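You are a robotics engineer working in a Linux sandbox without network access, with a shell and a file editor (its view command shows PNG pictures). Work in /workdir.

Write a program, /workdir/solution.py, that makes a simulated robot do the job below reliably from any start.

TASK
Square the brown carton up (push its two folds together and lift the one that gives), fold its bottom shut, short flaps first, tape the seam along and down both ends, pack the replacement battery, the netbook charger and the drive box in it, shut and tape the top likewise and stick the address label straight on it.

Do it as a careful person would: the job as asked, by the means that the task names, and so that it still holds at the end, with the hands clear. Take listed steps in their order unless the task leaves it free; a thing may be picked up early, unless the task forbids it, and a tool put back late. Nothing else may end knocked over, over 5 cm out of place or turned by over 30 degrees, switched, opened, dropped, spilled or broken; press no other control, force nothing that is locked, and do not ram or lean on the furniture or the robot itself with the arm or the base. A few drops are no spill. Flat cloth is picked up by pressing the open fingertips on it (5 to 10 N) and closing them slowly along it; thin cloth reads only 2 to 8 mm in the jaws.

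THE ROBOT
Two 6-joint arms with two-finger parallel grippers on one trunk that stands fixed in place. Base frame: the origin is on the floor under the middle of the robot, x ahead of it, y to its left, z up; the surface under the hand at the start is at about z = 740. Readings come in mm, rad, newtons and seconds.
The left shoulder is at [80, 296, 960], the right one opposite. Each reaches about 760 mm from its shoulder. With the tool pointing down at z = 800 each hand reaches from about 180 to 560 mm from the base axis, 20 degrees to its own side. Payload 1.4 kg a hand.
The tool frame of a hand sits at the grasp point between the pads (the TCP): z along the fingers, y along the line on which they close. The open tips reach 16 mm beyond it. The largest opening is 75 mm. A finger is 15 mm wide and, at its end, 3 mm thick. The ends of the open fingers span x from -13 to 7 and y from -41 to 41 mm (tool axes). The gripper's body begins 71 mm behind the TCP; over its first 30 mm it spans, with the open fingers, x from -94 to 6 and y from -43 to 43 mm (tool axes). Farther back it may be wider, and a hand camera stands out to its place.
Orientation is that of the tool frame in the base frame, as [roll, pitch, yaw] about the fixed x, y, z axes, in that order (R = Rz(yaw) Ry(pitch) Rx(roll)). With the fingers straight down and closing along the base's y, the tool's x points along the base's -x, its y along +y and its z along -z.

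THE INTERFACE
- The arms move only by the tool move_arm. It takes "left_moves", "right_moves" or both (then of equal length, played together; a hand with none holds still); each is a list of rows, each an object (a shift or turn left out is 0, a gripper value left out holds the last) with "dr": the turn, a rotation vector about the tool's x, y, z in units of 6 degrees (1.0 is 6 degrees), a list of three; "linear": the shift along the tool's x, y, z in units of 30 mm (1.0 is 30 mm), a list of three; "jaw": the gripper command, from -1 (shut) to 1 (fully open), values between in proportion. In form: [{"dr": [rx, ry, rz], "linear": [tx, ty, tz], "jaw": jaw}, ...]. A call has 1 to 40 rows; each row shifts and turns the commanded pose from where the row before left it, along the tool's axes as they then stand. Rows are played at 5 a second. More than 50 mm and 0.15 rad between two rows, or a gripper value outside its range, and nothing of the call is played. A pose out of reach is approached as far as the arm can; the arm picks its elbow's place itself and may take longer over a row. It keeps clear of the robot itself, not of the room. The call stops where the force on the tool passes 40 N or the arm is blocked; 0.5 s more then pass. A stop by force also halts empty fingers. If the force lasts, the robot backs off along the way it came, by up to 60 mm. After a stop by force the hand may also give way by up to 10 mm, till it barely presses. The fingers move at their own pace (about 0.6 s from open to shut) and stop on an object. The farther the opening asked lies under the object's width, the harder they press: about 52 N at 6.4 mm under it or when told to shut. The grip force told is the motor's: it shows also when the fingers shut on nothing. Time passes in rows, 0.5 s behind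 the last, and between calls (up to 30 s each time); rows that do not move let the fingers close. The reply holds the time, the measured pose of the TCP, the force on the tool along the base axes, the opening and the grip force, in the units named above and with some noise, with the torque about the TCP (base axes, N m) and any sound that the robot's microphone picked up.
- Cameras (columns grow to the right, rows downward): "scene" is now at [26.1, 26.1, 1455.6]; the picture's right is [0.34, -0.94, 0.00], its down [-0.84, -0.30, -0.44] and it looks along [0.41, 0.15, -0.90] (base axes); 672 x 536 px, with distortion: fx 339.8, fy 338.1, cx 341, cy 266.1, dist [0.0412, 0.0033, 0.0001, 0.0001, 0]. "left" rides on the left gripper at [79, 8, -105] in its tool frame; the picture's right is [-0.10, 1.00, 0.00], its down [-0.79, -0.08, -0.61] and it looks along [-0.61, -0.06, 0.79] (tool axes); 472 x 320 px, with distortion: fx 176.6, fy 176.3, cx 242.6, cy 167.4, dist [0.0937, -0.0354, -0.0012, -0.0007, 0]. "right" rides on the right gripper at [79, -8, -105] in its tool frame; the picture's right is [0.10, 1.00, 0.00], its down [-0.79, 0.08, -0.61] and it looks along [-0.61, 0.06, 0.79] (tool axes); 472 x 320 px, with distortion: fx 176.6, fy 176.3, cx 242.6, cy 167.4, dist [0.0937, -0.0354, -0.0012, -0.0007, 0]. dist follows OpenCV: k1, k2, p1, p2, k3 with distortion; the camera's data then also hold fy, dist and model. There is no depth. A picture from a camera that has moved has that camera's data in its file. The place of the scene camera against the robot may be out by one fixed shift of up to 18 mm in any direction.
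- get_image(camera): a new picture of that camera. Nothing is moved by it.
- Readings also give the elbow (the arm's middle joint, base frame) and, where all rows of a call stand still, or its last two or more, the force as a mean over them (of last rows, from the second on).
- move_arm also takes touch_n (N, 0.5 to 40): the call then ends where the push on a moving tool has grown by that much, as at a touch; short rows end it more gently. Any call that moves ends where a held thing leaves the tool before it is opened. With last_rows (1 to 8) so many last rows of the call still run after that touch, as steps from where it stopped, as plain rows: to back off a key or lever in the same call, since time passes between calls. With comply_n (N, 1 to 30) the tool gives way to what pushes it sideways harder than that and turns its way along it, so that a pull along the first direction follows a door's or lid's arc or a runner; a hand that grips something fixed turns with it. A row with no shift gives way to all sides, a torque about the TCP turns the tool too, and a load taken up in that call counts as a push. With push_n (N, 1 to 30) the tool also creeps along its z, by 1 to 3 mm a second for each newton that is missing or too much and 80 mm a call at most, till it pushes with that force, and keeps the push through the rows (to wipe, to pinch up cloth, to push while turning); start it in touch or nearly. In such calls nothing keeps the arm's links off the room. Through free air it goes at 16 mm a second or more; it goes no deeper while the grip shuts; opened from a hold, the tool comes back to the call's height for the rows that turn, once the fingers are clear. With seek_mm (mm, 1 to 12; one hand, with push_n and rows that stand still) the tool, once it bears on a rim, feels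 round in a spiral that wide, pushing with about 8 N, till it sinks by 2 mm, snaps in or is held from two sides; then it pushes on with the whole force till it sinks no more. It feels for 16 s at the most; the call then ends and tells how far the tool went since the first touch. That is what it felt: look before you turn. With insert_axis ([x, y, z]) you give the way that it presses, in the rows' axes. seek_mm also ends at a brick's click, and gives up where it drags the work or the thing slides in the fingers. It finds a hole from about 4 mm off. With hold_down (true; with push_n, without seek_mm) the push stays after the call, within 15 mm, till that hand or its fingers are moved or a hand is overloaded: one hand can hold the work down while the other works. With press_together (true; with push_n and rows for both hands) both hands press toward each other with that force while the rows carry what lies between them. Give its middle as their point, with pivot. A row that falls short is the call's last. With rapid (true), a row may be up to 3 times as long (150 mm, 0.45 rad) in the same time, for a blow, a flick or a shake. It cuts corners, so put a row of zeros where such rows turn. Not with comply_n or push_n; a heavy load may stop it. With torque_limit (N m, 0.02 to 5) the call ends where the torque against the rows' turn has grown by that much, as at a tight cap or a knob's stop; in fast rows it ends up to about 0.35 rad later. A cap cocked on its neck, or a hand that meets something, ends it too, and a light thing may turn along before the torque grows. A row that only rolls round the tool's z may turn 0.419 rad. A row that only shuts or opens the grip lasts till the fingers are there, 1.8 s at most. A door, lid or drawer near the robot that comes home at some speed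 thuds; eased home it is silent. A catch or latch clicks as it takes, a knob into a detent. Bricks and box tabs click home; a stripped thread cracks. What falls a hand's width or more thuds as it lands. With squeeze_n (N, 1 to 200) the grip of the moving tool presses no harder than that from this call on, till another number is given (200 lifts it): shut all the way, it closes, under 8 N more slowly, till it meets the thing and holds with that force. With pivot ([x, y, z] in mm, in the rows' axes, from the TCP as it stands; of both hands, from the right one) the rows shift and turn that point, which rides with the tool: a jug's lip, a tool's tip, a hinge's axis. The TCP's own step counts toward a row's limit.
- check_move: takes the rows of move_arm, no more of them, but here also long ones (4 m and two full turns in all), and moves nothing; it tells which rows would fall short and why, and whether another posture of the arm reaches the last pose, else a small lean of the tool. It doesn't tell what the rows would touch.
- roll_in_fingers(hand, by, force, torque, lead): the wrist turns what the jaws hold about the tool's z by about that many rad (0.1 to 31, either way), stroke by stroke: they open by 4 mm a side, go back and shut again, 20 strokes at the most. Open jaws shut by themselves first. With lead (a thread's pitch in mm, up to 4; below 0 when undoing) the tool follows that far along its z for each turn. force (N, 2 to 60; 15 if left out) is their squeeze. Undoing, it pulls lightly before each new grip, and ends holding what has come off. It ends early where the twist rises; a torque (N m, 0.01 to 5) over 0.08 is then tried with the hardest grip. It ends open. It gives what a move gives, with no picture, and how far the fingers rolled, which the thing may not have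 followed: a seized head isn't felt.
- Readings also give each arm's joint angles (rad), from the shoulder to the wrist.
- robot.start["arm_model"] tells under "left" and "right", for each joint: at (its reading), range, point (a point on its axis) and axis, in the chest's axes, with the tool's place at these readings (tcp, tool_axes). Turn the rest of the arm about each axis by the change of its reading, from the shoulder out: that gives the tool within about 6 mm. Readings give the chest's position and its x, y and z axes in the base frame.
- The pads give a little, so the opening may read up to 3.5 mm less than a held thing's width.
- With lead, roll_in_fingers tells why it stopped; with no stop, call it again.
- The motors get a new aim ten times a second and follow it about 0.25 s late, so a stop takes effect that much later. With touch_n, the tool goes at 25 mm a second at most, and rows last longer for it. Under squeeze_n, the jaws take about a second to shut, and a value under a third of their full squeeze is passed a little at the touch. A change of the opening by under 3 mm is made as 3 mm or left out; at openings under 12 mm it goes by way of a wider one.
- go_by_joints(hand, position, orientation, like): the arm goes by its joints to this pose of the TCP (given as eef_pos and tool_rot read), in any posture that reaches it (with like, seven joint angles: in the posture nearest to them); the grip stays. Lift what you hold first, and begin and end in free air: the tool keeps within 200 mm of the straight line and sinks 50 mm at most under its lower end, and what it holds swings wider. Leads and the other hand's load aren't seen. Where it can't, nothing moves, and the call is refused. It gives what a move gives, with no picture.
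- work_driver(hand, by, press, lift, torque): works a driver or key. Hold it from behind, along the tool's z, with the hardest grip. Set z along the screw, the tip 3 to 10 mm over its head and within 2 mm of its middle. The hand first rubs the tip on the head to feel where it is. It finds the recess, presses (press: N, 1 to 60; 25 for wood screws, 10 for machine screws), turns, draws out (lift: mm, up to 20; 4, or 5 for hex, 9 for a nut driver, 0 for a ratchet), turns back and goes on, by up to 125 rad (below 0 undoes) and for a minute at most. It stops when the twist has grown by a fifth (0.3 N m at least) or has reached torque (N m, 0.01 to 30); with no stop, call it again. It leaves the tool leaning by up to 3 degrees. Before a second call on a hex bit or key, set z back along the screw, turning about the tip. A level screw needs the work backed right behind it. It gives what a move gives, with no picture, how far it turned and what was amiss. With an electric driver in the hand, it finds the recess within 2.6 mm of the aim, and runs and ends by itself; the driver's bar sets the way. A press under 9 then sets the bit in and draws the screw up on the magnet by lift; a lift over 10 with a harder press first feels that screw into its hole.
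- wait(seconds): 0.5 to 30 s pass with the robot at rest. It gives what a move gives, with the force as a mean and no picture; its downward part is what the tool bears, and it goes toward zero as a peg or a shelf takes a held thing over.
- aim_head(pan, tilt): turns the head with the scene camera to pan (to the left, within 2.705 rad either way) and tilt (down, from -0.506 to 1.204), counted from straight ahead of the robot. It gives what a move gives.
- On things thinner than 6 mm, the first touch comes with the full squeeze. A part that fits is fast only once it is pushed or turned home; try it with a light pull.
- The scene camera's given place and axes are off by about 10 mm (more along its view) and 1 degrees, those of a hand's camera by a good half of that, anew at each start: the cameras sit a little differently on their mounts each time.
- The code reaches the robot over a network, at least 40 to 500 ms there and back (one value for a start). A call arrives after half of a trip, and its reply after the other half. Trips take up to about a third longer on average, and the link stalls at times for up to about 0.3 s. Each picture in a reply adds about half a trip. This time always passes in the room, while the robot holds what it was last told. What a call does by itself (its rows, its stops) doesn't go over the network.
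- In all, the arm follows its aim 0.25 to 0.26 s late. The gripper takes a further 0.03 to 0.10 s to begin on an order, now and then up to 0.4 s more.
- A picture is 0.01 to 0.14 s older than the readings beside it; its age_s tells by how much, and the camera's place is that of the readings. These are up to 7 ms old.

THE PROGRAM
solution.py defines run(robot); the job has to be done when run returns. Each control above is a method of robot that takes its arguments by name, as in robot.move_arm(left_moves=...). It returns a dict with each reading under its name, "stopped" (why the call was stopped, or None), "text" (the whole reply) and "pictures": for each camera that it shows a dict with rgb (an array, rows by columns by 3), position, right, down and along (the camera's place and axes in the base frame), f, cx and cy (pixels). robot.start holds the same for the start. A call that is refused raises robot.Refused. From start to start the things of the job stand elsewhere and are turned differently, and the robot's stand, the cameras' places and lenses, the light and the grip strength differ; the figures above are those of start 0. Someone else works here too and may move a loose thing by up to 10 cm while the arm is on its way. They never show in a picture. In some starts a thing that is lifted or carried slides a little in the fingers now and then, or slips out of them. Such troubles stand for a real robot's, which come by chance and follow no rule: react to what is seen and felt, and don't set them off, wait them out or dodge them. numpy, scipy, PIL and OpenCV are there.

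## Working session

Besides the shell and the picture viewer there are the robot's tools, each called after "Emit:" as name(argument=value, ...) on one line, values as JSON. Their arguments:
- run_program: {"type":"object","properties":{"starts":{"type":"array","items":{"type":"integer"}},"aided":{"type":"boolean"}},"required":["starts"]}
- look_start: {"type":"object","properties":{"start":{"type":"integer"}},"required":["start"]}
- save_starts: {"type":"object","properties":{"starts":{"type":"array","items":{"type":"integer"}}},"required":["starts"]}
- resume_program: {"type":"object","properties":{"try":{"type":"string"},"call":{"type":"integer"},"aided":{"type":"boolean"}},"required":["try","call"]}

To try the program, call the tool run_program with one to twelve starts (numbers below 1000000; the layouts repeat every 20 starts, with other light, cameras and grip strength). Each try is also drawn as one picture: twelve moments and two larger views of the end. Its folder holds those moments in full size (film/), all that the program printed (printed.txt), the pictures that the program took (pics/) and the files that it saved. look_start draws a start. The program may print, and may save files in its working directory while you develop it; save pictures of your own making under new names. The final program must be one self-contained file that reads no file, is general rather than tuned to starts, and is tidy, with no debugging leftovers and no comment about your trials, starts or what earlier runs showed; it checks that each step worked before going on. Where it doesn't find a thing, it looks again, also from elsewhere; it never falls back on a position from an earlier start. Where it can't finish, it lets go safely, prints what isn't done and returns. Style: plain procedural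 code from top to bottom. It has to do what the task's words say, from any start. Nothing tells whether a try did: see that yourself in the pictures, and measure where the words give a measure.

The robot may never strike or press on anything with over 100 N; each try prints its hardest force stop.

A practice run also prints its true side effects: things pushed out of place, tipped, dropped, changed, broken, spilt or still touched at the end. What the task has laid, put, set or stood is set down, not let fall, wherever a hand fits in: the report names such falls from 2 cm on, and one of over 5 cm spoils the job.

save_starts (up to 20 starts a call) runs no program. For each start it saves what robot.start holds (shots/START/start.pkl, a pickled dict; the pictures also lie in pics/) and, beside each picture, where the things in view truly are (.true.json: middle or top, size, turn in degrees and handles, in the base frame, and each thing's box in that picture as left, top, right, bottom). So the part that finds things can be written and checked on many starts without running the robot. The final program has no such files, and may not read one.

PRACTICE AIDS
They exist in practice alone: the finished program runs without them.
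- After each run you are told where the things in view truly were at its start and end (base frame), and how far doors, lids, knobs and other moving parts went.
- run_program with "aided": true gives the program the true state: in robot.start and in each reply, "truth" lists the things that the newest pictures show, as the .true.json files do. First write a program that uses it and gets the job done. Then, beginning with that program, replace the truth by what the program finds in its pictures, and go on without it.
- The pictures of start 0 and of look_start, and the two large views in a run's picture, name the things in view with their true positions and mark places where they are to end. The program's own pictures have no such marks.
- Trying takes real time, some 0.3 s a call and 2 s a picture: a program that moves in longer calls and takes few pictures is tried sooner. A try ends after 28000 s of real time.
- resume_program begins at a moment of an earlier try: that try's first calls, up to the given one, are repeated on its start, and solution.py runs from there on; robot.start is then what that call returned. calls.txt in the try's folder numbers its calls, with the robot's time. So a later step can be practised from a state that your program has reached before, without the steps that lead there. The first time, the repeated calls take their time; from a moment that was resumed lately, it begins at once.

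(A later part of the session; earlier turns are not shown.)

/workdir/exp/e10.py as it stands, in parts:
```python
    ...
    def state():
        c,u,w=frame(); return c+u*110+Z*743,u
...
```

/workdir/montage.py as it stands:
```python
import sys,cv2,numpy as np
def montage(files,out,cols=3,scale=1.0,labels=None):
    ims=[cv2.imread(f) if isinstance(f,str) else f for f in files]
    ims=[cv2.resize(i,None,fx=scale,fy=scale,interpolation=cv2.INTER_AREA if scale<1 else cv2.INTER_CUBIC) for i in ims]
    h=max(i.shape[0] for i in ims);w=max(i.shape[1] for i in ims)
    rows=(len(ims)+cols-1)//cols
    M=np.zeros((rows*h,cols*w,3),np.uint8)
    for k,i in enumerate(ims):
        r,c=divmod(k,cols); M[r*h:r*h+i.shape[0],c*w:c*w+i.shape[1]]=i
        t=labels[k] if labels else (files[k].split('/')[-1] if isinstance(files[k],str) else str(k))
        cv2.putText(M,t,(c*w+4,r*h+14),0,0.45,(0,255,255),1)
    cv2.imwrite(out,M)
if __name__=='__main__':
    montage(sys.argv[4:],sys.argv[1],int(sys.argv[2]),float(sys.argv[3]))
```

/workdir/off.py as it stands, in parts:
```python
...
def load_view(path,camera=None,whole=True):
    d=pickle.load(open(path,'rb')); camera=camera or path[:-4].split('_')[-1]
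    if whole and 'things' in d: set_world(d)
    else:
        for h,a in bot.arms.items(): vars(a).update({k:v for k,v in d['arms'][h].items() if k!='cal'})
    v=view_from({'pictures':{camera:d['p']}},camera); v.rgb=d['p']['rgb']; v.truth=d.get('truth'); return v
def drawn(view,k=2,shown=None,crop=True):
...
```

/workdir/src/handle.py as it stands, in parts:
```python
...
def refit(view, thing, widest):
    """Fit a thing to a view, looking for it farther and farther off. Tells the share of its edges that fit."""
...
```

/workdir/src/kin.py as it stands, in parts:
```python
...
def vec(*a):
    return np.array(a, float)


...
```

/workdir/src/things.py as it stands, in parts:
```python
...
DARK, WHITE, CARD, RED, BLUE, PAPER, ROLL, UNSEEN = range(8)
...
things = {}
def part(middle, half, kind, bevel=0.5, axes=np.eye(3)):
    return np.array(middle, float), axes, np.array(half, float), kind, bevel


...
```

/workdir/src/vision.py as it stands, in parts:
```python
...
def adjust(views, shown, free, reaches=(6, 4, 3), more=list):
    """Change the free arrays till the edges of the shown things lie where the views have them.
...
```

View /workdir/runs/075_start33/v987_left.png

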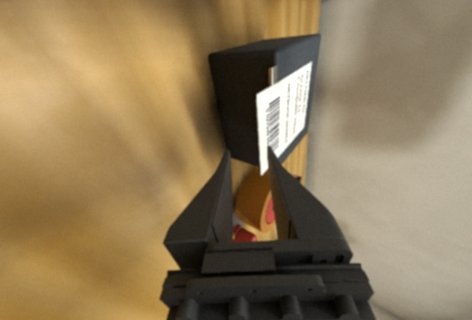

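```bash
cd /workdir && grep -n -i "feeder" runs/074_start33/printed.txt | cut -c1-200; tail -12 runs/074_start33/printed.txt | cut -c1-200; cat src/vision.py; cat off.py; sed -n 1,20p src/things.py
```

```text
67:   fit feeder right 0.63 0.63 0.63 [ 543.7 -181.4  -97.9]
68:#973  feeder true [531.0, -182.0, 777.0] -98.0 0 mine [ 543.7 -181.4  -97.9]
    r p [ 468.  -169.6  836.8] err [ 2.8  1.  11.6] [-1.4 -1.6 -0.6] felt [ 3.5  0.3 -4. ] F [-9.  1.  7.] w 0.4
    r p [ 462.6 -171.   838.6] err [ 1.4 -1.   1.3] [-0.8 -1.1 -0.7] felt [-0.9  1.  -0.8] F [ 5.  2. -3.] w 0.4
     label {'centre': [509.0, -181.0, 827.0], 'size': [76.0, 114.0, 0.0], 'yaw': -98.0, 'tilt': 0, 'foot_top_z': [815.0, 839.0]}
    r p [ 443.8 -171.8  856.8] err [-1.6 -4.  -3.4] [-0.4  0.3 -0.7] felt [-1.4  0.9  1.1] F [ 4.  2. -3.] w 0.4
     label {'centre': [489.0, -183.0, 836.0], 'size': [76.0, 114.0, 0.0], 'yaw': -99.0, 'tilt': 20, 'foot_top_z': [815.0, 857.0]}
    r p [ 413.8 -166.6  892.7] err [-1.8 -2.9 -2.6] [-0.1  0.2 -0.5] felt [-0.6  0.4  0.6] F [ 5.  3. -2.] w 0.4
     label {'centre': [451.0, -176.0, 855.0], 'size': [76.0, 114.0, 0.0], 'yaw': -98.0, 'tilt': 41, 'foot_top_z': [817.0, 893.0]}
    r p [ 403.5 -162.9  951.2] err [-2.2 -0.6 -4.1] [0.5 0.5 0.1] felt [-0.8 -0.3  1. ] F [ 1. -0. -4.] w 0.4
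     label {'centre': [435.0, -171.0, 908.0], 'size': [76.0, 114.0, 0.0], 'yaw': -98.0, 'tilt': 51, 'foot_top_z': [864.0, 951.0]}
== checkpoint r call 990
     label {'centre': [436.0, -170.0, 909.0], 'size': [76.0, 114.0, 0.0], 'yaw': -98.0, 'tilt': 51, 'foot_top_z': [866.0, 953.0]}
     label {'centre': [451.0, -174.0, 928.0], 'size': [76.0, 114.0, 0.0], 'yaw': -97.0, 'tilt': 27, 'foot_top_z': [905.0, 950.0]}

# ---------------------------------------------------------------- seeing

# How brightness, green / blue and red / green change from a part of each kind to what lies round it.
CONTRAST = np.array([(1.2, 0.6, 0.6), (-1.3, 0, 0), (0.8, 11, -18), (0.2, 0.6, -2), (0, 1.8, -0.5), (-2.5, 1.5, 0), (0, -1, -4.5)])


def view_from(reply, camera):
    picture = reply["pictures"][camera]
    rgb = cv2.GaussianBlur(picture["rgb"].astype(np.float32), (0, 0), 0.7) + 8
    view = SimpleNamespace(
        camera=camera, f=vec(picture["f"], picture.get("fy", picture["f"])), c=vec(picture["cx"], picture["cy"]),
        dist=np.array(picture.get("dist", [0.0] * 5)), position=np.array(picture["position"], float),
        axes=Rot.from_matrix(axes_of(picture["right"], picture["down"], picture["along"])).as_matrix(),
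        colours=np.dstack([rgb.mean(2), np.log(rgb[..., 1] / rgb[..., 2]), np.log(rgb[..., 0] / rgb[..., 1])]),
        arms={side: (arm.q + flex(arm, arm.q), arm.width) for side, arm in bot.arms.items()}, nudge=np.zeros(6))
    if camera in SIDES:
        p, R = forward(camera, bot.arms[camera].q)[:2]
        view.position, view.axes = (view.position - p) @ R, R.T @ view.axes
    return view


def look(camera):
    call("wait", seconds=0.5)
    return view_from(call("get_image", camera=camera), camera)


def shifted(pose, by):
    return pose[0] + by[:3], Rot.from_rotvec(by[3:]).as_matrix() @ pose[1]


def camera_pose(view):
    if view.camera == "scene":
        return shifted((view.position, view.axes), bot.scene_cal + view.nudge)
    cal = bot.arms[view.camera].cal
    p, R = true_pose(view.camera, view.arms[view.camera][0], cal)
    position, axes = shifted((view.position, view.axes), cal[9:])
    return shifted((p + R @ position, R @ axes), view.nudge)


def project(view, pose, points):
    d = (points - pose[0]) @ pose[1]
    x, y = np.moveaxis(d[..., :2] / np.maximum(d[..., 2:], 1e-3), -1, 0)
    k1, k2, p1, p2, k3 = view.dist
    r2 = np.minimum(x * x + y * y, 3.0)
    g = 1 + r2 * (k1 + r2 * (k2 + r2 * k3))
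    bent = np.stack([x * g + 2 * p1 * x * y + p2 * (r2 + 2 * x * x), y * g + p1 * (r2 + 2 * y * y) + 2 * p2 * x * y], -1)
    return np.where(x[..., None] ** 2 + y[..., None] ** 2 < 4, view.c + view.f * bent, -99)


def sample(image, pixels, blank=0):
    at = pixels.reshape(-1, 2).astype(np.float32)
    padded = np.resize(at, (len(at) // 1000 + 1, 1000, 2))
    values = cv2.remap(image, padded, None, cv2.INTER_LINEAR, borderValue=blank)
    return values.reshape((-1,) + image.shape[2:])[:len(at)].reshape(pixels.shape[:-1] + image.shape[2:])


def hit_distance(eye, rays, box):
    """How far along unit rays a box is met (infinite where it is not)."""
    start, way = (eye - box[0]) @ box[1], rays @ box[1] + 1e-9
    a, b = (-box[2] - start) / way, (box[2] - start) / way
    enter, leave = np.minimum(a, b).max(-1), np.maximum(a, b).min(-1)
    return np.where((enter < leave) & (leave > 0), enter, np.inf)


def open_pixels(view):
    """1 where the robot itself is not in the picture, else 0."""
    rows, columns = view.colours.shape[:2]
    grid = np.dstack(np.meshgrid(np.arange(1.5, columns, 4), np.arange(1.5, rows, 4)))
    flat = cv2.undistortPoints(((grid - view.c) / view.f).reshape(-1, 1, 2), np.eye(3), view.dist)[:, 0]
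    eye, axes = camera_pose(view)
    rays = unit(np.c_[flat, np.ones(len(flat))]) @ axes.T
    balls = np.vstack([body(bot.arms[side], q, width, holds=()) for side, (q, width) in view.arms.items()])
    to = balls[:, :3] - eye
    balls, to = balls[size(to) > balls[:, 3] + 25], to[size(to) > balls[:, 3] + 25]
    clear = (rays @ to.T < np.sqrt(size(to) ** 2 - (balls[:, 3] + 2) ** 2)).all(1) & np.isinf(hit_distance(eye, rays, CHEST))
    mask = cv2.resize(clear.reshape(grid.shape[:2]).astype(np.float32), (columns, rows))
    return cv2.erode(mask, np.ones((7, 7)), borderValue=0)


def silhouette(piece, eye, spacing):
    """Points round a part as it is seen from the eye, with the outward direction at each."""
    middle, axes, half, _, bevel = piece
    a = np.radians(np.arange(5.625, 360, 11.25))
    ring = np.c_[np.cos(a), np.sin(a)] * bevel + np.sign(np.c_[np.cos(a), np.sin(a)]) * (half[:2] - bevel)
    corners = middle + np.vstack([np.c_[ring, np.full(len(a), z)] for z in (-half[2], half[2])]) @ axes.T
    d = (corners - eye) @ tool_axes(middle - eye, vec(0.6, 0.7, 0.3))
    hull = cv2.convexHull((1000 * d[:, :2] / np.maximum(d[:, 2:], 1)).astype(np.float32), returnPoints=False)[:, 0]
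    start, edge = corners[hull], corners[np.roll(hull, -1)] - corners[hull]
    ends = np.cumsum(size(edge))
    at = np.arange(spacing / 2, ends[-1], spacing)
    i = np.searchsorted(ends, at)
    points = start[i] + edge[i] * (1 - (ends[i] - at) / size(edge[i]))[:, None]
    outward = unit(np.cross(edge[i], points - eye))
    return points, outward * np.sign(((points - middle) * outward).sum(1))[:, None]


def outline(parts, eye, spacing, others=(), inner=False):
    """Visible edge points of a thing's parts: the points, their outward directions and the number of their part.

    Edges of card that are seen against other card count only if inner is set; then it is also told which these are."""
    points, outward = zip(*[silhouette(piece, eye, spacing) for piece in parts])
    number = np.repeat(np.arange(len(parts)), [len(p) for p in points])
    points, outward = np.vstack(points), np.vstack(outward)
    kinds, faces = (np.array([piece[i] for piece in parts])[number] for i in (3, 1))
    rays, far = unit(points + 4 * outward - eye), size(points - eye)
    keep, within = kinds != UNSEEN, np.zeros(len(points), bool)
    for k, piece in enumerate(list(parts) + list(others)):
        met = hit_distance(eye, rays, (piece[0], piece[1], piece[2] - piece[4] * vec(0.12, 0.12, 0)))
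        met[number == k] = np.inf
        flush = (np.abs(faces[:, :, 2] @ piece[1][:, 2]) > 0.95) & (met < far + 25)
        alike = (kinds == piece[3]) & np.isfinite(met)
        keep &= np.where(alike, inner & (kinds == CARD) & ~flush & (met > far - 5), met > far - 1)
        within |= alike
    return (points[keep], outward[keep], number[keep], within[keep])[:3 + inner]


def contrast(view, pose, parts, points, outward, number, mask, wood=None):
    """How much the picture looks like an edge at each point, from -1 to 1, and how far the point is in view."""
    narrow = np.array([piece[2][:2].min() for piece in parts])[number, None]
    depth = np.minimum(narrow, 5 + narrow / 14)
    inside, outside = project(view, pose, points - outward * depth), project(view, pose, points + outward * np.maximum(depth, 6))
    inner, outer = sample(view.colours, inside, 1), sample(view.colours, outside, 1)
    weights, seen = CONTRAST[[parts[k][3] for k in number]], sample(mask, inside)
    fits = [np.clip((differ(inner, around) * weights).sum(-1), -1, 1) for around in (outer, outer if wood is None else wood)]
    return (fits[0] + fits[1]) / 2 * seen, seen


def differ(inner, outer):
    change = outer - inner
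    change[..., 0] = np.log(np.maximum(outer[..., 0], 1) / np.maximum(inner[..., 0], 1))
    return change


def wood_colour(view, pose, mask):
    pixels = project(view, pose, np.dstack(np.meshgrid(np.arange(250, 620, 10.0), np.arange(-500, 280, 10.0), TABLE)).reshape(-1, 3))
    pixels = pixels[sample(mask, pixels) > 0.99]
    return np.median(sample(view.colours, pixels), axis=0) if len(pixels) > 600 else None


def other_parts(thing):
    return [piece for t in things.values() if t is not thing for piece in parts_of(t)]


def search(view, thing, xs, ys, yaws):
    """Put the thing at that place within the ranges where the picture fits it best, and tell how well."""
    pose, mask, best = camera_pose(view), open_pixels(view), (-1.0, thing.state)
    for piece in other_parts(thing):
        cv2.fillConvexPoly(mask, project(view, pose, silhouette(piece, pose[0], 5)[0]).round().astype(np.int32), 0)
    wood = wood_colour(view, pose, mask)
    tiles = [np.array_split(np.arange(*span, 5.0), np.ceil((span[1] - span[0]) / 170)) for span in (xs, ys)]
    for tile in [np.dstack(np.meshgrid(x, y, 0.0)).reshape(-1, 3) for x in tiles[0] for y in tiles[1]]:
        middle = tile.mean(0)
        for yaw in yaws:
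            parts = parts_of(thing, np.r_[middle[:2], yaw, thing.state[3:]])
            points, outward, number = outline(parts, pose[0], max(p[2].max() for p in parts) / 5)
            fit, seen = contrast(view, pose, parts, points + (tile - middle)[:, None], outward, number, mask, wood)
            score = fit.sum(1) / np.maximum(seen.sum(1), 0.7 * len(points))
            if score.max() > best[0]:
                best = score.max(), np.r_[tile[score.argmax(), :2], yaw, thing.state[3:]]
    thing.state = best[1]
    return best[0]


def edge_marks(view, thing, mask, reach):
    """Where the picture shows the thing's edges, looking up to reach pixels from where they should be."""
    pose, parts = camera_pose(view), parts_of(thing)
    spacing = 4.5 * size(parts[0][0] - pose[0]) / view.f[0]
    edges = outline(parts, pose[0], spacing, other_parts(thing), True)
    points, outward, number, within = (one[sample(mask, project(view, pose, edges[0])) > 0.99] for one in edges)
    pixels = project(view, pose, points)
    along = unit(project(view, pose, points + unit(np.cross(outward, points - pose[0]))) - pixels)
    normal = along[:, ::-1] * vec(1, -1)
    normal *= np.sign(((project(view, pose, points + outward) - pixels) * normal).sum(1))[:, None]
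    offsets = np.arange(-reach - 1, reach + 2)
    profile = sum(sample(view.colours, (pixels + k * along)[:, None] + offsets[:, None] * normal[:, None], 1) for k in (-1.5, 0, 1.5)) / 3
    change = profile[:, 2:] - profile[:, :-2]
    change[..., 0] /= maximum_filter1d(profile[..., 0], 9, axis=1)[:, 1:-1] + 1
    strength = (change * CONTRAST[[parts[k][3] for k in number], None].reshape(-1, 1, 3)).sum(-1)
    card = np.array([parts[k][3] == CARD for k in number], bool)
    strength[card] = np.maximum(strength[card] * ~within[card, None], 1.3 * np.abs(change[card, :, 0]))
    peak = np.pad((strength[:, 1:-1] >= strength[:, :-2]) & (strength[:, 1:-1] >= strength[:, 2:]), ((0, 0), (1, 1)))
    k = np.clip((peak * strength * np.exp(-(offsets[1:-1] / reach) ** 2)).argmax(1), 1, 2 * reach - 1)
    before, top, after = (strength[np.arange(len(k)), k + i] for i in (-1, 0, 1))
    shift = k - reach + np.clip((before - after) / np.minimum(2 * (before - 2 * top + after), -1e-6), -1, 1)
    weight = np.clip((top - 0.08) / 0.25, 0, 1) * peak[np.arange(len(k)), k]
    own = np.array([(point - parts[k][0]) @ parts[k][1] for point, k in zip(points, number)]).reshape(-1, 3)
    return SimpleNamespace(own=own, number=number, pixels=pixels + shift[:, None] * normal, normal=normal, weight=weight)


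def edge_errors(view, pose, parts, marks):
    middles, axes = (np.array([p[i] for p in parts])[marks.number] for i in (0, 1))
    return ((project(view, pose, middles + apply(axes, marks.own)) - marks.pixels) * marks.normal).sum(1)


def adjust(views, shown, free, reaches=(6, 4, 3), more=list):
    """Change the free arrays till the edges of the shown things lie where the views have them.

    Each entry of free is (array, expected values, their spread); more gives further errors to make small.
    Tells the share of edges that fit in each view."""
    expected, spread = (np.concatenate([np.broadcast_to(f[i], f[0].shape) for f in free]) for i in (1, 2))

    def errors(x):
        for (array, _, _), values in zip(free, np.split(expected + x * spread, np.cumsum([len(f[0]) for f in free]))):
            array[:] = values
        parts = [parts_of(thing) for thing in shown]
        return [np.concatenate([edge_errors(view, pose, p, m) for p, m in zip(parts, row)])
                for view, pose, row in zip(views, map(camera_pose, views), marks)] + [np.ravel(more())]

    x = (np.concatenate([f[0] for f in free]) - expected) / spread
    for reach in reaches:
        marks = [[edge_marks(view, thing, mask, reach) for thing in shown] for view, mask in zip(views, map(open_pixels, views))]
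        weights = [np.concatenate([m.weight for m in row]) for row in marks] + [np.full(np.size(more()), 30.0)]
        e = np.concatenate(errors(x))
        slope = np.column_stack([(np.concatenate(errors(x + 1e-3 * step)) - e) / 1e-3 for step in np.eye(len(x))])
        change = np.zeros(len(x))
        for scale in np.geomspace(reach, max(0.5, reach / 6), 8):
            w = np.concatenate(weights) / (1 + ((e + slope @ change) / scale) ** 2)
            change = -np.linalg.solve(slope.T @ (slope * w[:, None]) + np.eye(len(x)), slope.T @ (e * w) + x)
        x = x + change
        left = errors(x)
    return [((np.abs(e) < 1) & (w > 0.2)).sum() / max(len(e), 20) for e, w in zip(left[:-1], weights)]
for f in open('/workdir/parts.txt').read().split()+['debug']: exec(open(f'/workdir/src/{f}.py').read())
import sys,glob
from montage import montage
bot.arms={s:SimpleNamespace(side=s,bias=np.zeros(6),drive=np.zeros(6),cal=np.zeros(15),load=None,holds=(),push=np.zeros(3),point=TIP,jaw=40.,width=40.,q=vec(-0.95,0,1.25,1.2,np.pi/2,0)) for s in SIDES}
L,R=bot.arms['left'],bot.arms['right']
def load_view(path,camera=None,whole=True):
    d=pickle.load(open(path,'rb')); camera=camera or path[:-4].split('_')[-1]
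    if whole and 'things' in d: set_world(d)
    else:
        for h,a in bot.arms.items(): vars(a).update({k:v for k,v in d['arms'][h].items() if k!='cal'})
    v=view_from({'pictures':{camera:d['p']}},camera); v.rgb=d['p']['rgb']; v.truth=d.get('truth'); return v
def drawn(view,k=2,shown=None,crop=True):
    im=cv2.resize(view.rgb[:,:,::-1],None,fx=k,fy=k,interpolation=cv2.INTER_CUBIC); mask=open_pixels(view); pose=camera_pose(view); U=[]
    cs=cv2.findContours((cv2.resize(mask,None,fx=k,fy=k)>.99).astype('u1'),cv2.RETR_LIST,cv2.CHAIN_APPROX_SIMPLE)[0]; cv2.drawContours(im,cs,-1,(255,0,255),1)
    for t in shown or things.values():
        m=edge_marks(view,t,mask,3); e=edge_errors(view,pose,parts_of(t),m)
        for u,e_,w in zip(m.pixels+m.normal*e[:,None],e,m.weight):
            u=(u+.5)*k-.5; U.append(u); cv2.circle(im,tuple((u*16).astype(int)),14,(0,255,0) if abs(e_)<1 and w>.2 else (0,0,255),-1,cv2.LINE_AA,4)
    if crop and U: lo=np.maximum(np.min(U,0)-25,0).astype(int); hi=(np.max(U,0)+25).astype(int); im=im[lo[1]:hi[1],lo[0]:hi[0]]
    return im
def truth_of(run):
    T={}
    for f in sorted(glob.glob(f'/workdir/runs/{run}/*.pkl')):
        for t in pickle.load(open(f,'rb')).get('truth') or []: T[t['name']]=t
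    return T

# ---------------------------------------------------------------- the things of the job
# A thing has a state (x, y, turn in degrees, then any angles of its own) and a model: a list of parts, or a
# function of those angles that gives one. A part is a box with rounded upright edges and a kind of look.

TABLE = 740.0
DARK, WHITE, CARD, RED, BLUE, PAPER, ROLL, UNSEEN = range(8)
HALF = vec(113, 73, 45.5)       # half the squared carton: along the seam, across it, along its walls
FLAP = 70.0
ITEMS = ("battery", "charger", "drive box")
things = {}


def part(middle, half, kind, bevel=0.5, axes=np.eye(3)):
    return np.array(middle, float), axes, np.array(half, float), kind, bevel


MODELS = {
    "battery": [part((0, 0, 9), (93.5, 22.6, 8.4), DARK, 2)],
    "charger": [part((0, 0, 14), (45.5, 19.5, 12.6), DARK, 4)],
```

```bash
cd /workdir && export OMP_NUM_THREADS=1 OPENBLAS_NUM_THREADS=1; cat > t26.py <<'E'
exec(open('off.py').read())
ims=[]
for f in ('runs/075_start33/v987_left.pkl',)+tuple(glob.glob('runs/074_start33/v97[1-9]_right.pkl')):
    v=load_view(f); t=things['feeder']; print(f,t.state,[ (x['name'],x['centre'],x['size']) for x in v.truth if 'label' in x['name']])
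    s0=t.state.copy()
    print(refit(v,t,125),t.state); ims.append(drawn(v,3,[t]))
    print(adjust([v],[t],[(t.state,t.state.copy(),vec(12,12,8)),(v.nudge,0,vec(.01,.01,8,.03,.03,.001))],(6,4,3)),t.state,v.nudge[:3],np.degrees(v.nudge[3:])); ims.append(drawn(v,3,[t]))
for i,im in enumerate(ims): cv2.imwrite('tmp/f%d.png'%i,im)
E
python t26.py; python montage.py tmp/m.png 4 1 tmp/f[0-3].png; grep -n "fee" runs/045_start33/printed.txt | head; cat src/survey.py
```

```text
runs/075_start33/v987_left.pkl [ 535.  -179.8  -98. ] [('address label', [506.0, -178.0, 815.0], [76.0, 114.0, 0.0]), ('label feeder', [531.0, -182.0, 777.0], [120.0, 118.0, 75.0])]
0.7526852197332812 [ 545.8 -181.2  -97.5]
[np.float64(0.8253968253968254)] [ 543.6 -180.5  -97.8] [ 0.  -0.  -1.7] [ 0.  -0.1  0. ]
runs/074_start33/v973_right.pkl [ 535.  -179.8  -98. ] [('address label', [506.0, -178.0, 815.0], [76.0, 114.0, 0.0]), ('label feeder', [531.0, -182.0, 777.0], [120.0, 118.0, 75.0])]
   fit feeder right 0.63 0.63 0.63 [ 543.7 -181.4  -97.9]
0.6334383940760098 [ 543.7 -181.4  -97.9]
[np.float64(0.8230088495575221)] [ 549.3 -182.1  -97.6] [-0.   0.  -6.9] [-0.4 -2.4  0. ]
1:   lea[5. 5. 1.] fee[4. 2. 0.] gun[5. 1. 1.] car[ 3.  5. -0.] dri[ 3.  8. -0.] bat[0. 8. 0.] cha[2. 5. 0.]

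# ---------------------------------------------------------------- getting to know the table and the arms

# Where each thing may lie at the start: the ranges of x and y, and the turns to try.
PLACES = {"leaflet": ((640, 950), (-80, 380), range(-102, -77, 3)),
          "feeder": ((450, 830), (-420, 120), range(-132, -47, 7)),
          "gun": ((280, 660), (-640, -160), range(-35, 46, 5)),
          "carton": ((180, 580), (-240, 200), range(-126, -53, 3)),
          "drive box": ((170, 730), (-300, 520), range(0, 180, 12)),
          "battery": ((170, 730), (-300, 520), range(0, 180, 6)),
          "charger": ((170, 730), (-300, 520), range(0, 180, 12))}
MOUNT = {side: (vec(79, 8 * s, -105), axes_of(vec(-0.10 * s, 1, 0), vec(-0.79, -0.08 * s, -0.61), vec(-0.61, -0.06 * s, 0.79)))
         for side, s in zip(SIDES, (1, -1))}
APEXES = np.array([(5.5, 39.5, 16), (5.5, -39.5, 16)])       # the open fingertips as a hand's camera sees them
ARM_SPREAD = np.r_[np.radians([1, 1, 1.2, 3, 1.5, 1.5]), 8, 8, 6, 6, 6, 6, np.radians([0.7, 0.7, 0.7])]
SCENE_SPREAD = np.r_[13, 13, 13, np.radians([1, 1, 1])]
NUDGE_SPREAD = np.r_[0.7, 0.7, 0.7, np.radians([0.12, 0.12, 0.12])]


def find_all():
    """Find every thing in the scene picture, turning the head for those that don't show."""
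    found = []
    for pan, tilt in ((0, 1.0), (0.35, 0.9), (-0.35, 0.9), (0, 0.75)):
        call("aim_head", pan=pan, tilt=tilt)
        view = look("scene")
        for name in [name for name in PLACES if name not in found]:
            thing = new_thing(name, 0, 0, 0)
            if search(view, thing, *PLACES[name]) > 0.42:
                adjust([view], [thing], [(thing.state, thing.state.copy(), 15.0)])
                found.append(name)
            else:
                del things[name]
        if len(found) == len(PLACES):
            if pan or tilt != 1.0:
                call("aim_head", pan=0, tilt=1.0)
                view = look("scene")
            return view
    raise Trouble("not found: " + ", ".join(name for name in PLACES if name not in found))


def in_sight(arm, pose, targets):
    """Which targets the hand's camera sees from each pose, past the fingers, and how far away they are."""
    (p, R), (position, axes) = pose, MOUNT[arm.side]
    d = (targets - (p + R @ position)[..., None, :]) @ (R @ axes)
    u, v = np.abs(d[..., 0]) / np.maximum(d[..., 2], 1), d[..., 1] / np.maximum(d[..., 2], 1)
    return (u < 1.05) & (v > -0.75) & ((v < -0.05) | ((u > 0.35 + v * 1.1) & (v < 0.6))), size(d)


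def survey_poses(arm, targets, count):
    """Poses that differ much in their joint angles and that all show many of the targets."""
    q = np.random.default_rng(1).uniform([-0.3, -0.1, 0.6, -0.3, 0.6, -1.8], [1.3, 1.1, 2.1, 1.4, 2.55, 1.8], (12000, 6))
    p, R = true_pose(arm.side, q, arm.cal)
    seen, far = in_sight(arm, (p, R), targets)
    worth = (seen * np.minimum(1, 330 / far)).sum(1) * (ease_of(arm, (p, R)) > 40) * (p[:, 2] > 850)
    best = np.argsort(-worth)[:250]
    chosen = [best[0]]
    while len(chosen) < count:
        apart = size((q[best, None] - q[chosen]) * vec(2, 2, 2, 1.5, 1.5, 0.7)).min(1)
        chosen.append(best[np.argmax(apart * worth[best])])
    order = [chosen.pop(0)]
    while chosen:
        order.append(chosen.pop(int(np.argmin(size(q[chosen] - q[order[-1]])))))
    return list(zip(p[order], R[order]))


def align(view):
    """Nudge a hand's view so that the things lie where its picture has them."""
    (eye, axes), mask = camera_pose(view), open_pixels(view)
    sweep = np.radians(np.arange(-8, 8.1, 1.0))
    turns = np.stack(np.meshgrid(sweep, sweep, sweep[2::3]), -1).reshape(-1, 3) @ axes.T
    score = 0
    for thing in things.values():
        parts = parts_of(thing)
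        points, outward, number = outline(parts, eye, max(p[2].max() for p in parts) / 5, other_parts(thing))
        points = eye + (points - eye) @ Rot.from_rotvec(turns).as_matrix()
        score = score + (contrast(view, (eye, axes), parts, points, outward, number, mask)[0]).sum(1)
    view.nudge[3:] = turns[np.argmax(score)]
    adjust([view], list(things.values()), [(view.nudge, view.nudge.copy(), vec(12, 12, 12, 0.04, 0.04, 0.04))], (8, 6, 4, 3))


def apex_pixels(view):
    return project(view, shifted((view.position, view.axes), bot.arms[view.camera].cal[9:]), APEXES)


def seen_apexes(views):
    """Where several pictures of one hand's camera show its open fingertips."""
    bright = np.percentile([view.colours[..., 0] for view in views], 85, axis=0).astype(np.float32)
    found = []
    for at in apex_pixels(views[0]):
        grid = at + np.dstack(np.meshgrid(*[np.arange(-10, 10.1, 0.25)] * 2))
        patch = sample(bright, grid)
        labels = cv2.connectedComponents((patch < (patch.min() + np.median(patch[:40])) / 2).astype(np.uint8))[1]
        finger = grid[labels == labels[-1, patch[-1].argmin()]]
        found.append(finger[finger[:, 1] < finger[:, 1].min() + 3].mean(0))
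    return np.array(found)


def calibrate(scene, series):
    """Work out the true places of the cameras, the hands and the things together, from a series of views by each hand."""
    views, shown = [scene] + sum(series, []), list(things.values())
    for view in views[1:]:
        align(view)
    free = [(bot.scene_cal, 0, SCENE_SPREAD)] + [(arm.cal, 0, ARM_SPREAD) for arm in bot.arms.values()]
    free += [(thing.state, thing.state.copy(), 30.0) for thing in shown] + [(view.nudge, 0, NUDGE_SPREAD) for view in views[1:]]
    adjust(views, shown, free, (4, 5, 4))
    apexes = np.array([seen_apexes(one) for one in series])
    return adjust(views, shown, free, (4, 3), lambda: apexes - [apex_pixels(one[0]) for one in series])


def table_edges(view):
    """The x of the table's near edge and the y of its left edge, as far as the picture shows its wood."""
    pose, mask = camera_pose(view), open_pixels(view)
    xs, ys = np.arange(150, 620, 5.0), np.arange(600, -500, -5.0)
    pixels = project(view, pose, np.dstack(np.meshgrid(xs, ys, TABLE)))
    change = differ(sample(view.colours, pixels, 1), wood_colour(view, pose, mask))
    wood = (np.abs(change) < vec(0.6, 0.25, 0.12)).all(-1) & (sample(mask, pixels) > 0.99)
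    wood = cv2.morphologyEx(wood.astype(np.uint8), cv2.MORPH_OPEN, np.ones((5, 5)))
    return np.percentile(xs[wood.argmax(1)[wood.any(1)]], 35), np.percentile(ys[wood.argmax(0)[wood.any(0)]], 65)


def on_table(points):
    """How far from the table's edges points lie."""
    return np.minimum(points[..., 0] - bot.table[0], bot.table[1] - points[..., 1])


def survey():
    new_thing("all", 0, 0, 0, model=[part((450, 0, 0), (400, 700, 85), UNSEEN), part((800, 150, 133), (190, 300, 133), UNSEEN)])
    park(*bot.arms.values())
    del things["all"]
    scene, series = find_all(), []
    targets = [parts_of(things[name])[0][0] for name in ITEMS + ("feeder", "gun")] * 2
    origin, axes = frame_of(things["carton"].state)
    targets += [origin + axes @ vec(x, y, 5) for x in (-110, 250) for y in (-110, 110)]
    for arm in bot.arms.values():
        series.append([])
        for pose in survey_poses(arm, np.array(targets), 9):
            travel(arm, pose)
            series[-1].append(look(arm.side))
        park(arm)
    if np.median(calibrate(scene, series)) < 0.4:
        raise Trouble("the cameras' pictures don't agree")
    for arm in bot.arms.values():
        arm.goal, arm.bias = pose_of(arm), np.zeros(6)
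    bot.table = table_edges(scene)
```

View /workdir/tmp/m.png

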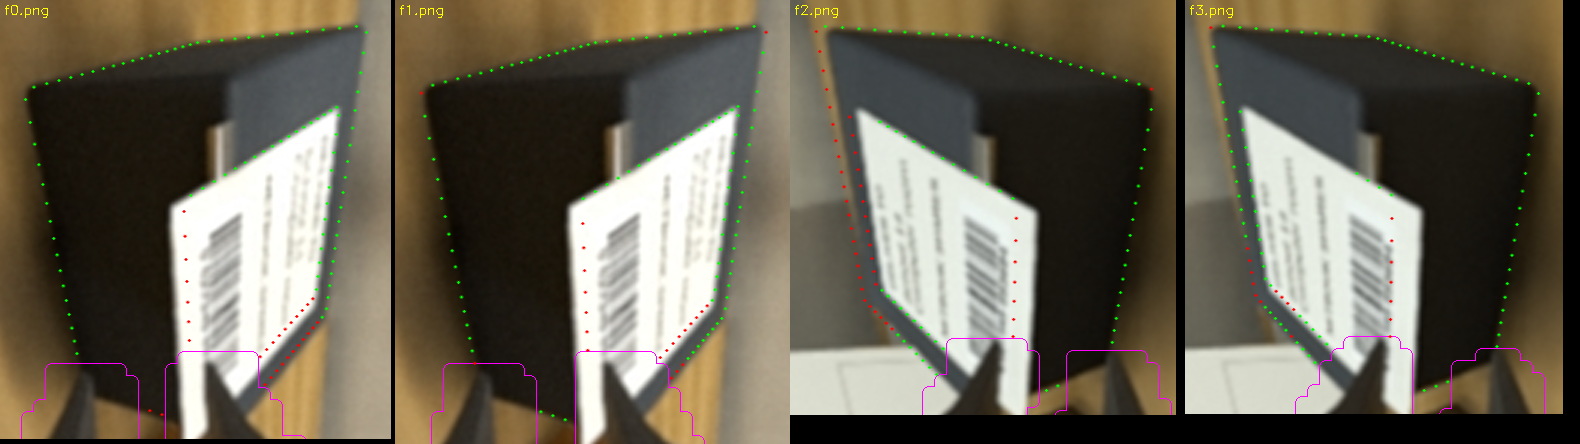

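```bash
cd /workdir && export OMP_NUM_THREADS=1 OPENBLAS_NUM_THREADS=1; cat > t26.py <<'E'
exec(open('off.py').read())
ims=[]
for f in ('runs/075_start33/v987_left.pkl',)+tuple(glob.glob('runs/074_start33/v97[1-9]_right.pkl')):
    v=load_view(f); t=things['feeder']
    ims.append(drawn(v,3,[t]))
    def model(a): return [part((0,(a[0]+a[1])/2,37+a[3]/2),(60+a[2],59+(a[1]-a[0])/2,36.2+a[3]/2),DARK,3),part((0,-25.2+a[4],75+a[5]),(38.4,57.5,.2),WHITE)]
    t.model=model; t.state=np.r_[t.state,np.zeros(6)]
    print(adjust([v],[t],[(t.state,t.state.copy(),vec(1,1,1,10,10,3,2,.3,.3)),(v.nudge,0,vec(3,3,3,.03,.03,.03))],(8,6,4,3)),t.state,v.nudge[:3],np.degrees(v.nudge[3:])); ims.append(drawn(v,3,[t]))
for i,im in enumerate(ims): cv2.imwrite('tmp/f%d.png'%i,im)
E
python t26.py; python montage.py tmp/m.png 4 1 tmp/f[0-3].png
```

```text
[np.float64(1.0)] [ 534.9 -179.7  -98.2    7.7    7.7    0.    -1.7   -0.     0.1] [ 0.8 -1.1 -2.5] [ 0.5  0.1 -0.2]
[np.float64(0.8780487804878049)] [ 534.9 -179.8  -97.9    8.5    8.5    0.    -1.9   -0.     0.1] [ 0.5  0.4 -0.2] [-0.1 -0.1  0. ]
```

```bash
cd /workdir && export OMP_NUM_THREADS=1 OPENBLAS_NUM_THREADS=1; cat > t26.py <<'E'
exec(open('off.py').read())
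ims=[]
fs=['runs/075_start33/v987_left.pkl','runs/074_start33/v973_right.pkl','runs/075_start33/v998_scene.pkl']
for front,back,top,bev in ((-59,59,73.2,3),(-51,59,73.2,3),(-51,59,72,3),(-51,59,71,3),(-49,59,72,3),(-53,59,72,3),(-51,63,72,3),(-51,59,72,8)):
  out=[]
  for f in fs:
    v=load_view(f); t=things['feeder']
    t.model=[part((0,(front+back)/2,top/2),(60,(back-front)/2,top/2),DARK,bev),part((0,-25.2,75),(38.4,57.5,.2),WHITE)]
    r=adjust([v],[t],[(t.state,t.state.copy(),vec(12,12,8)),(v.nudge,0,vec(1,1,2,.005,.005,.005))],(8,6,4,3))[0]; out.append('%.2f %s'%(r,t.state))
  print(front,back,top,bev,*out)
E
python t26.py; cat t5.py | head -30
```

```text
import glob,pickle,numpy as np
np.set_printoptions(precision=1,suppress=True,linewidth=170)
A={}
for f in glob.glob('tmp/rows*.pkl'):
    for k,v in pickle.load(open(f,'rb')).items(): A.setdefault(k,[]).extend(v)
for k,v in sorted(A.items()):
    M=np.vstack(v); J,e,w0=M[:,:6],M[:,6],M[:,7]; d=np.zeros(6)
    for sc in (3,2,1.5,1,.7,.5,.5,.5):
        w=w0/(1+((e+J@d)/sc)**2); d=-np.linalg.solve(J.T@(J*w[:,None])+np.eye(6),J.T@(e*w))
    print(k,len(e),'x-+ y-+ z-+',d,'fit %.2f -> %.2f'%(np.mean((abs(e)<1)&(w0>.2)),np.mean((abs(e+J@d)<1)&(w0>.2))),'w %.2f'%w0.mean())Traceback (most recent call last):
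  File "/workdir/t26.py", line 9, in <module>
    r=adjust([v],[t],[(t.state,t.state.copy(),vec(12,12,8)),(v.nudge,0,vec(1,1,2,.005,.005,.005))],(8,6,4,3))[0]; out.append('%.2f %s'%(r,t.state))
      ~~~~~~^^^^^^^^^^^^^^^^^^^^^^^^^^^^^^^^^^^^^^^^^^^^^^^^^^^^^^^^^^^^^^^^^^^^^^^^^^^^^^^^^^^^^^^^^^^^^^^^^
  File "<string>", line 212, in adjust
  File "<string>", line 73, in open_pixels
  File "<string>", line 32, in body
TypeError: 'int' object is not callable
```

```bash
cd /workdir && export OMP_NUM_THREADS=1 OPENBLAS_NUM_THREADS=1; sed -i 's/front/fr_/g; s/back/bk_/g; s/top/tp_/g' t26.py; python t26.py
```

```text
-59 59 73.2 3 0.81 [ 545.1 -180.9  -97.8] 0.73 [ 547.2 -180.4  -98.2] 0.49 [ 537.1 -177.9 -100.9]
-51 59 73.2 3 0.98 [ 535.2 -178.5  -97.7] 0.90 [ 536.8 -180.1  -98.3] 0.60 [ 530.9 -176.8 -100.7]
-51 59 72 3 0.98 [ 534.3 -178.1  -97.8] 0.90 [ 535.9 -180.2  -98.2] 0.60 [ 530.6 -176.7 -100.7]
-51 59 71 3 0.87 [ 534.  -178.   -97.8] 0.89 [ 535.4 -180.3  -98.1] 0.61 [ 530.4 -176.7 -100.7]
-49 59 72 3 0.98 [ 532.7 -177.6  -97.8] 0.93 [ 534.  -180.2  -98.2] 0.60 [ 529.1 -176.4 -100.6]
-53 59 72 3 0.94 [ 536.4 -178.6  -97.8] 0.89 [ 539.1 -180.5  -98.1] 0.65 [ 532.3 -177.  -100.8]
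-51 63 72 3 1.00 [ 534.8 -178.3  -97.9] 0.86 [ 536.7 -180.2  -98.1] 0.59 [ 530.9 -176.9 -100.7]
-51 59 72 8 0.98 [ 534.2 -177.9  -97.7] 0.91 [ 535.5 -180.4  -98.4] 0.60 [ 530.2 -176.9 -100.1]
```

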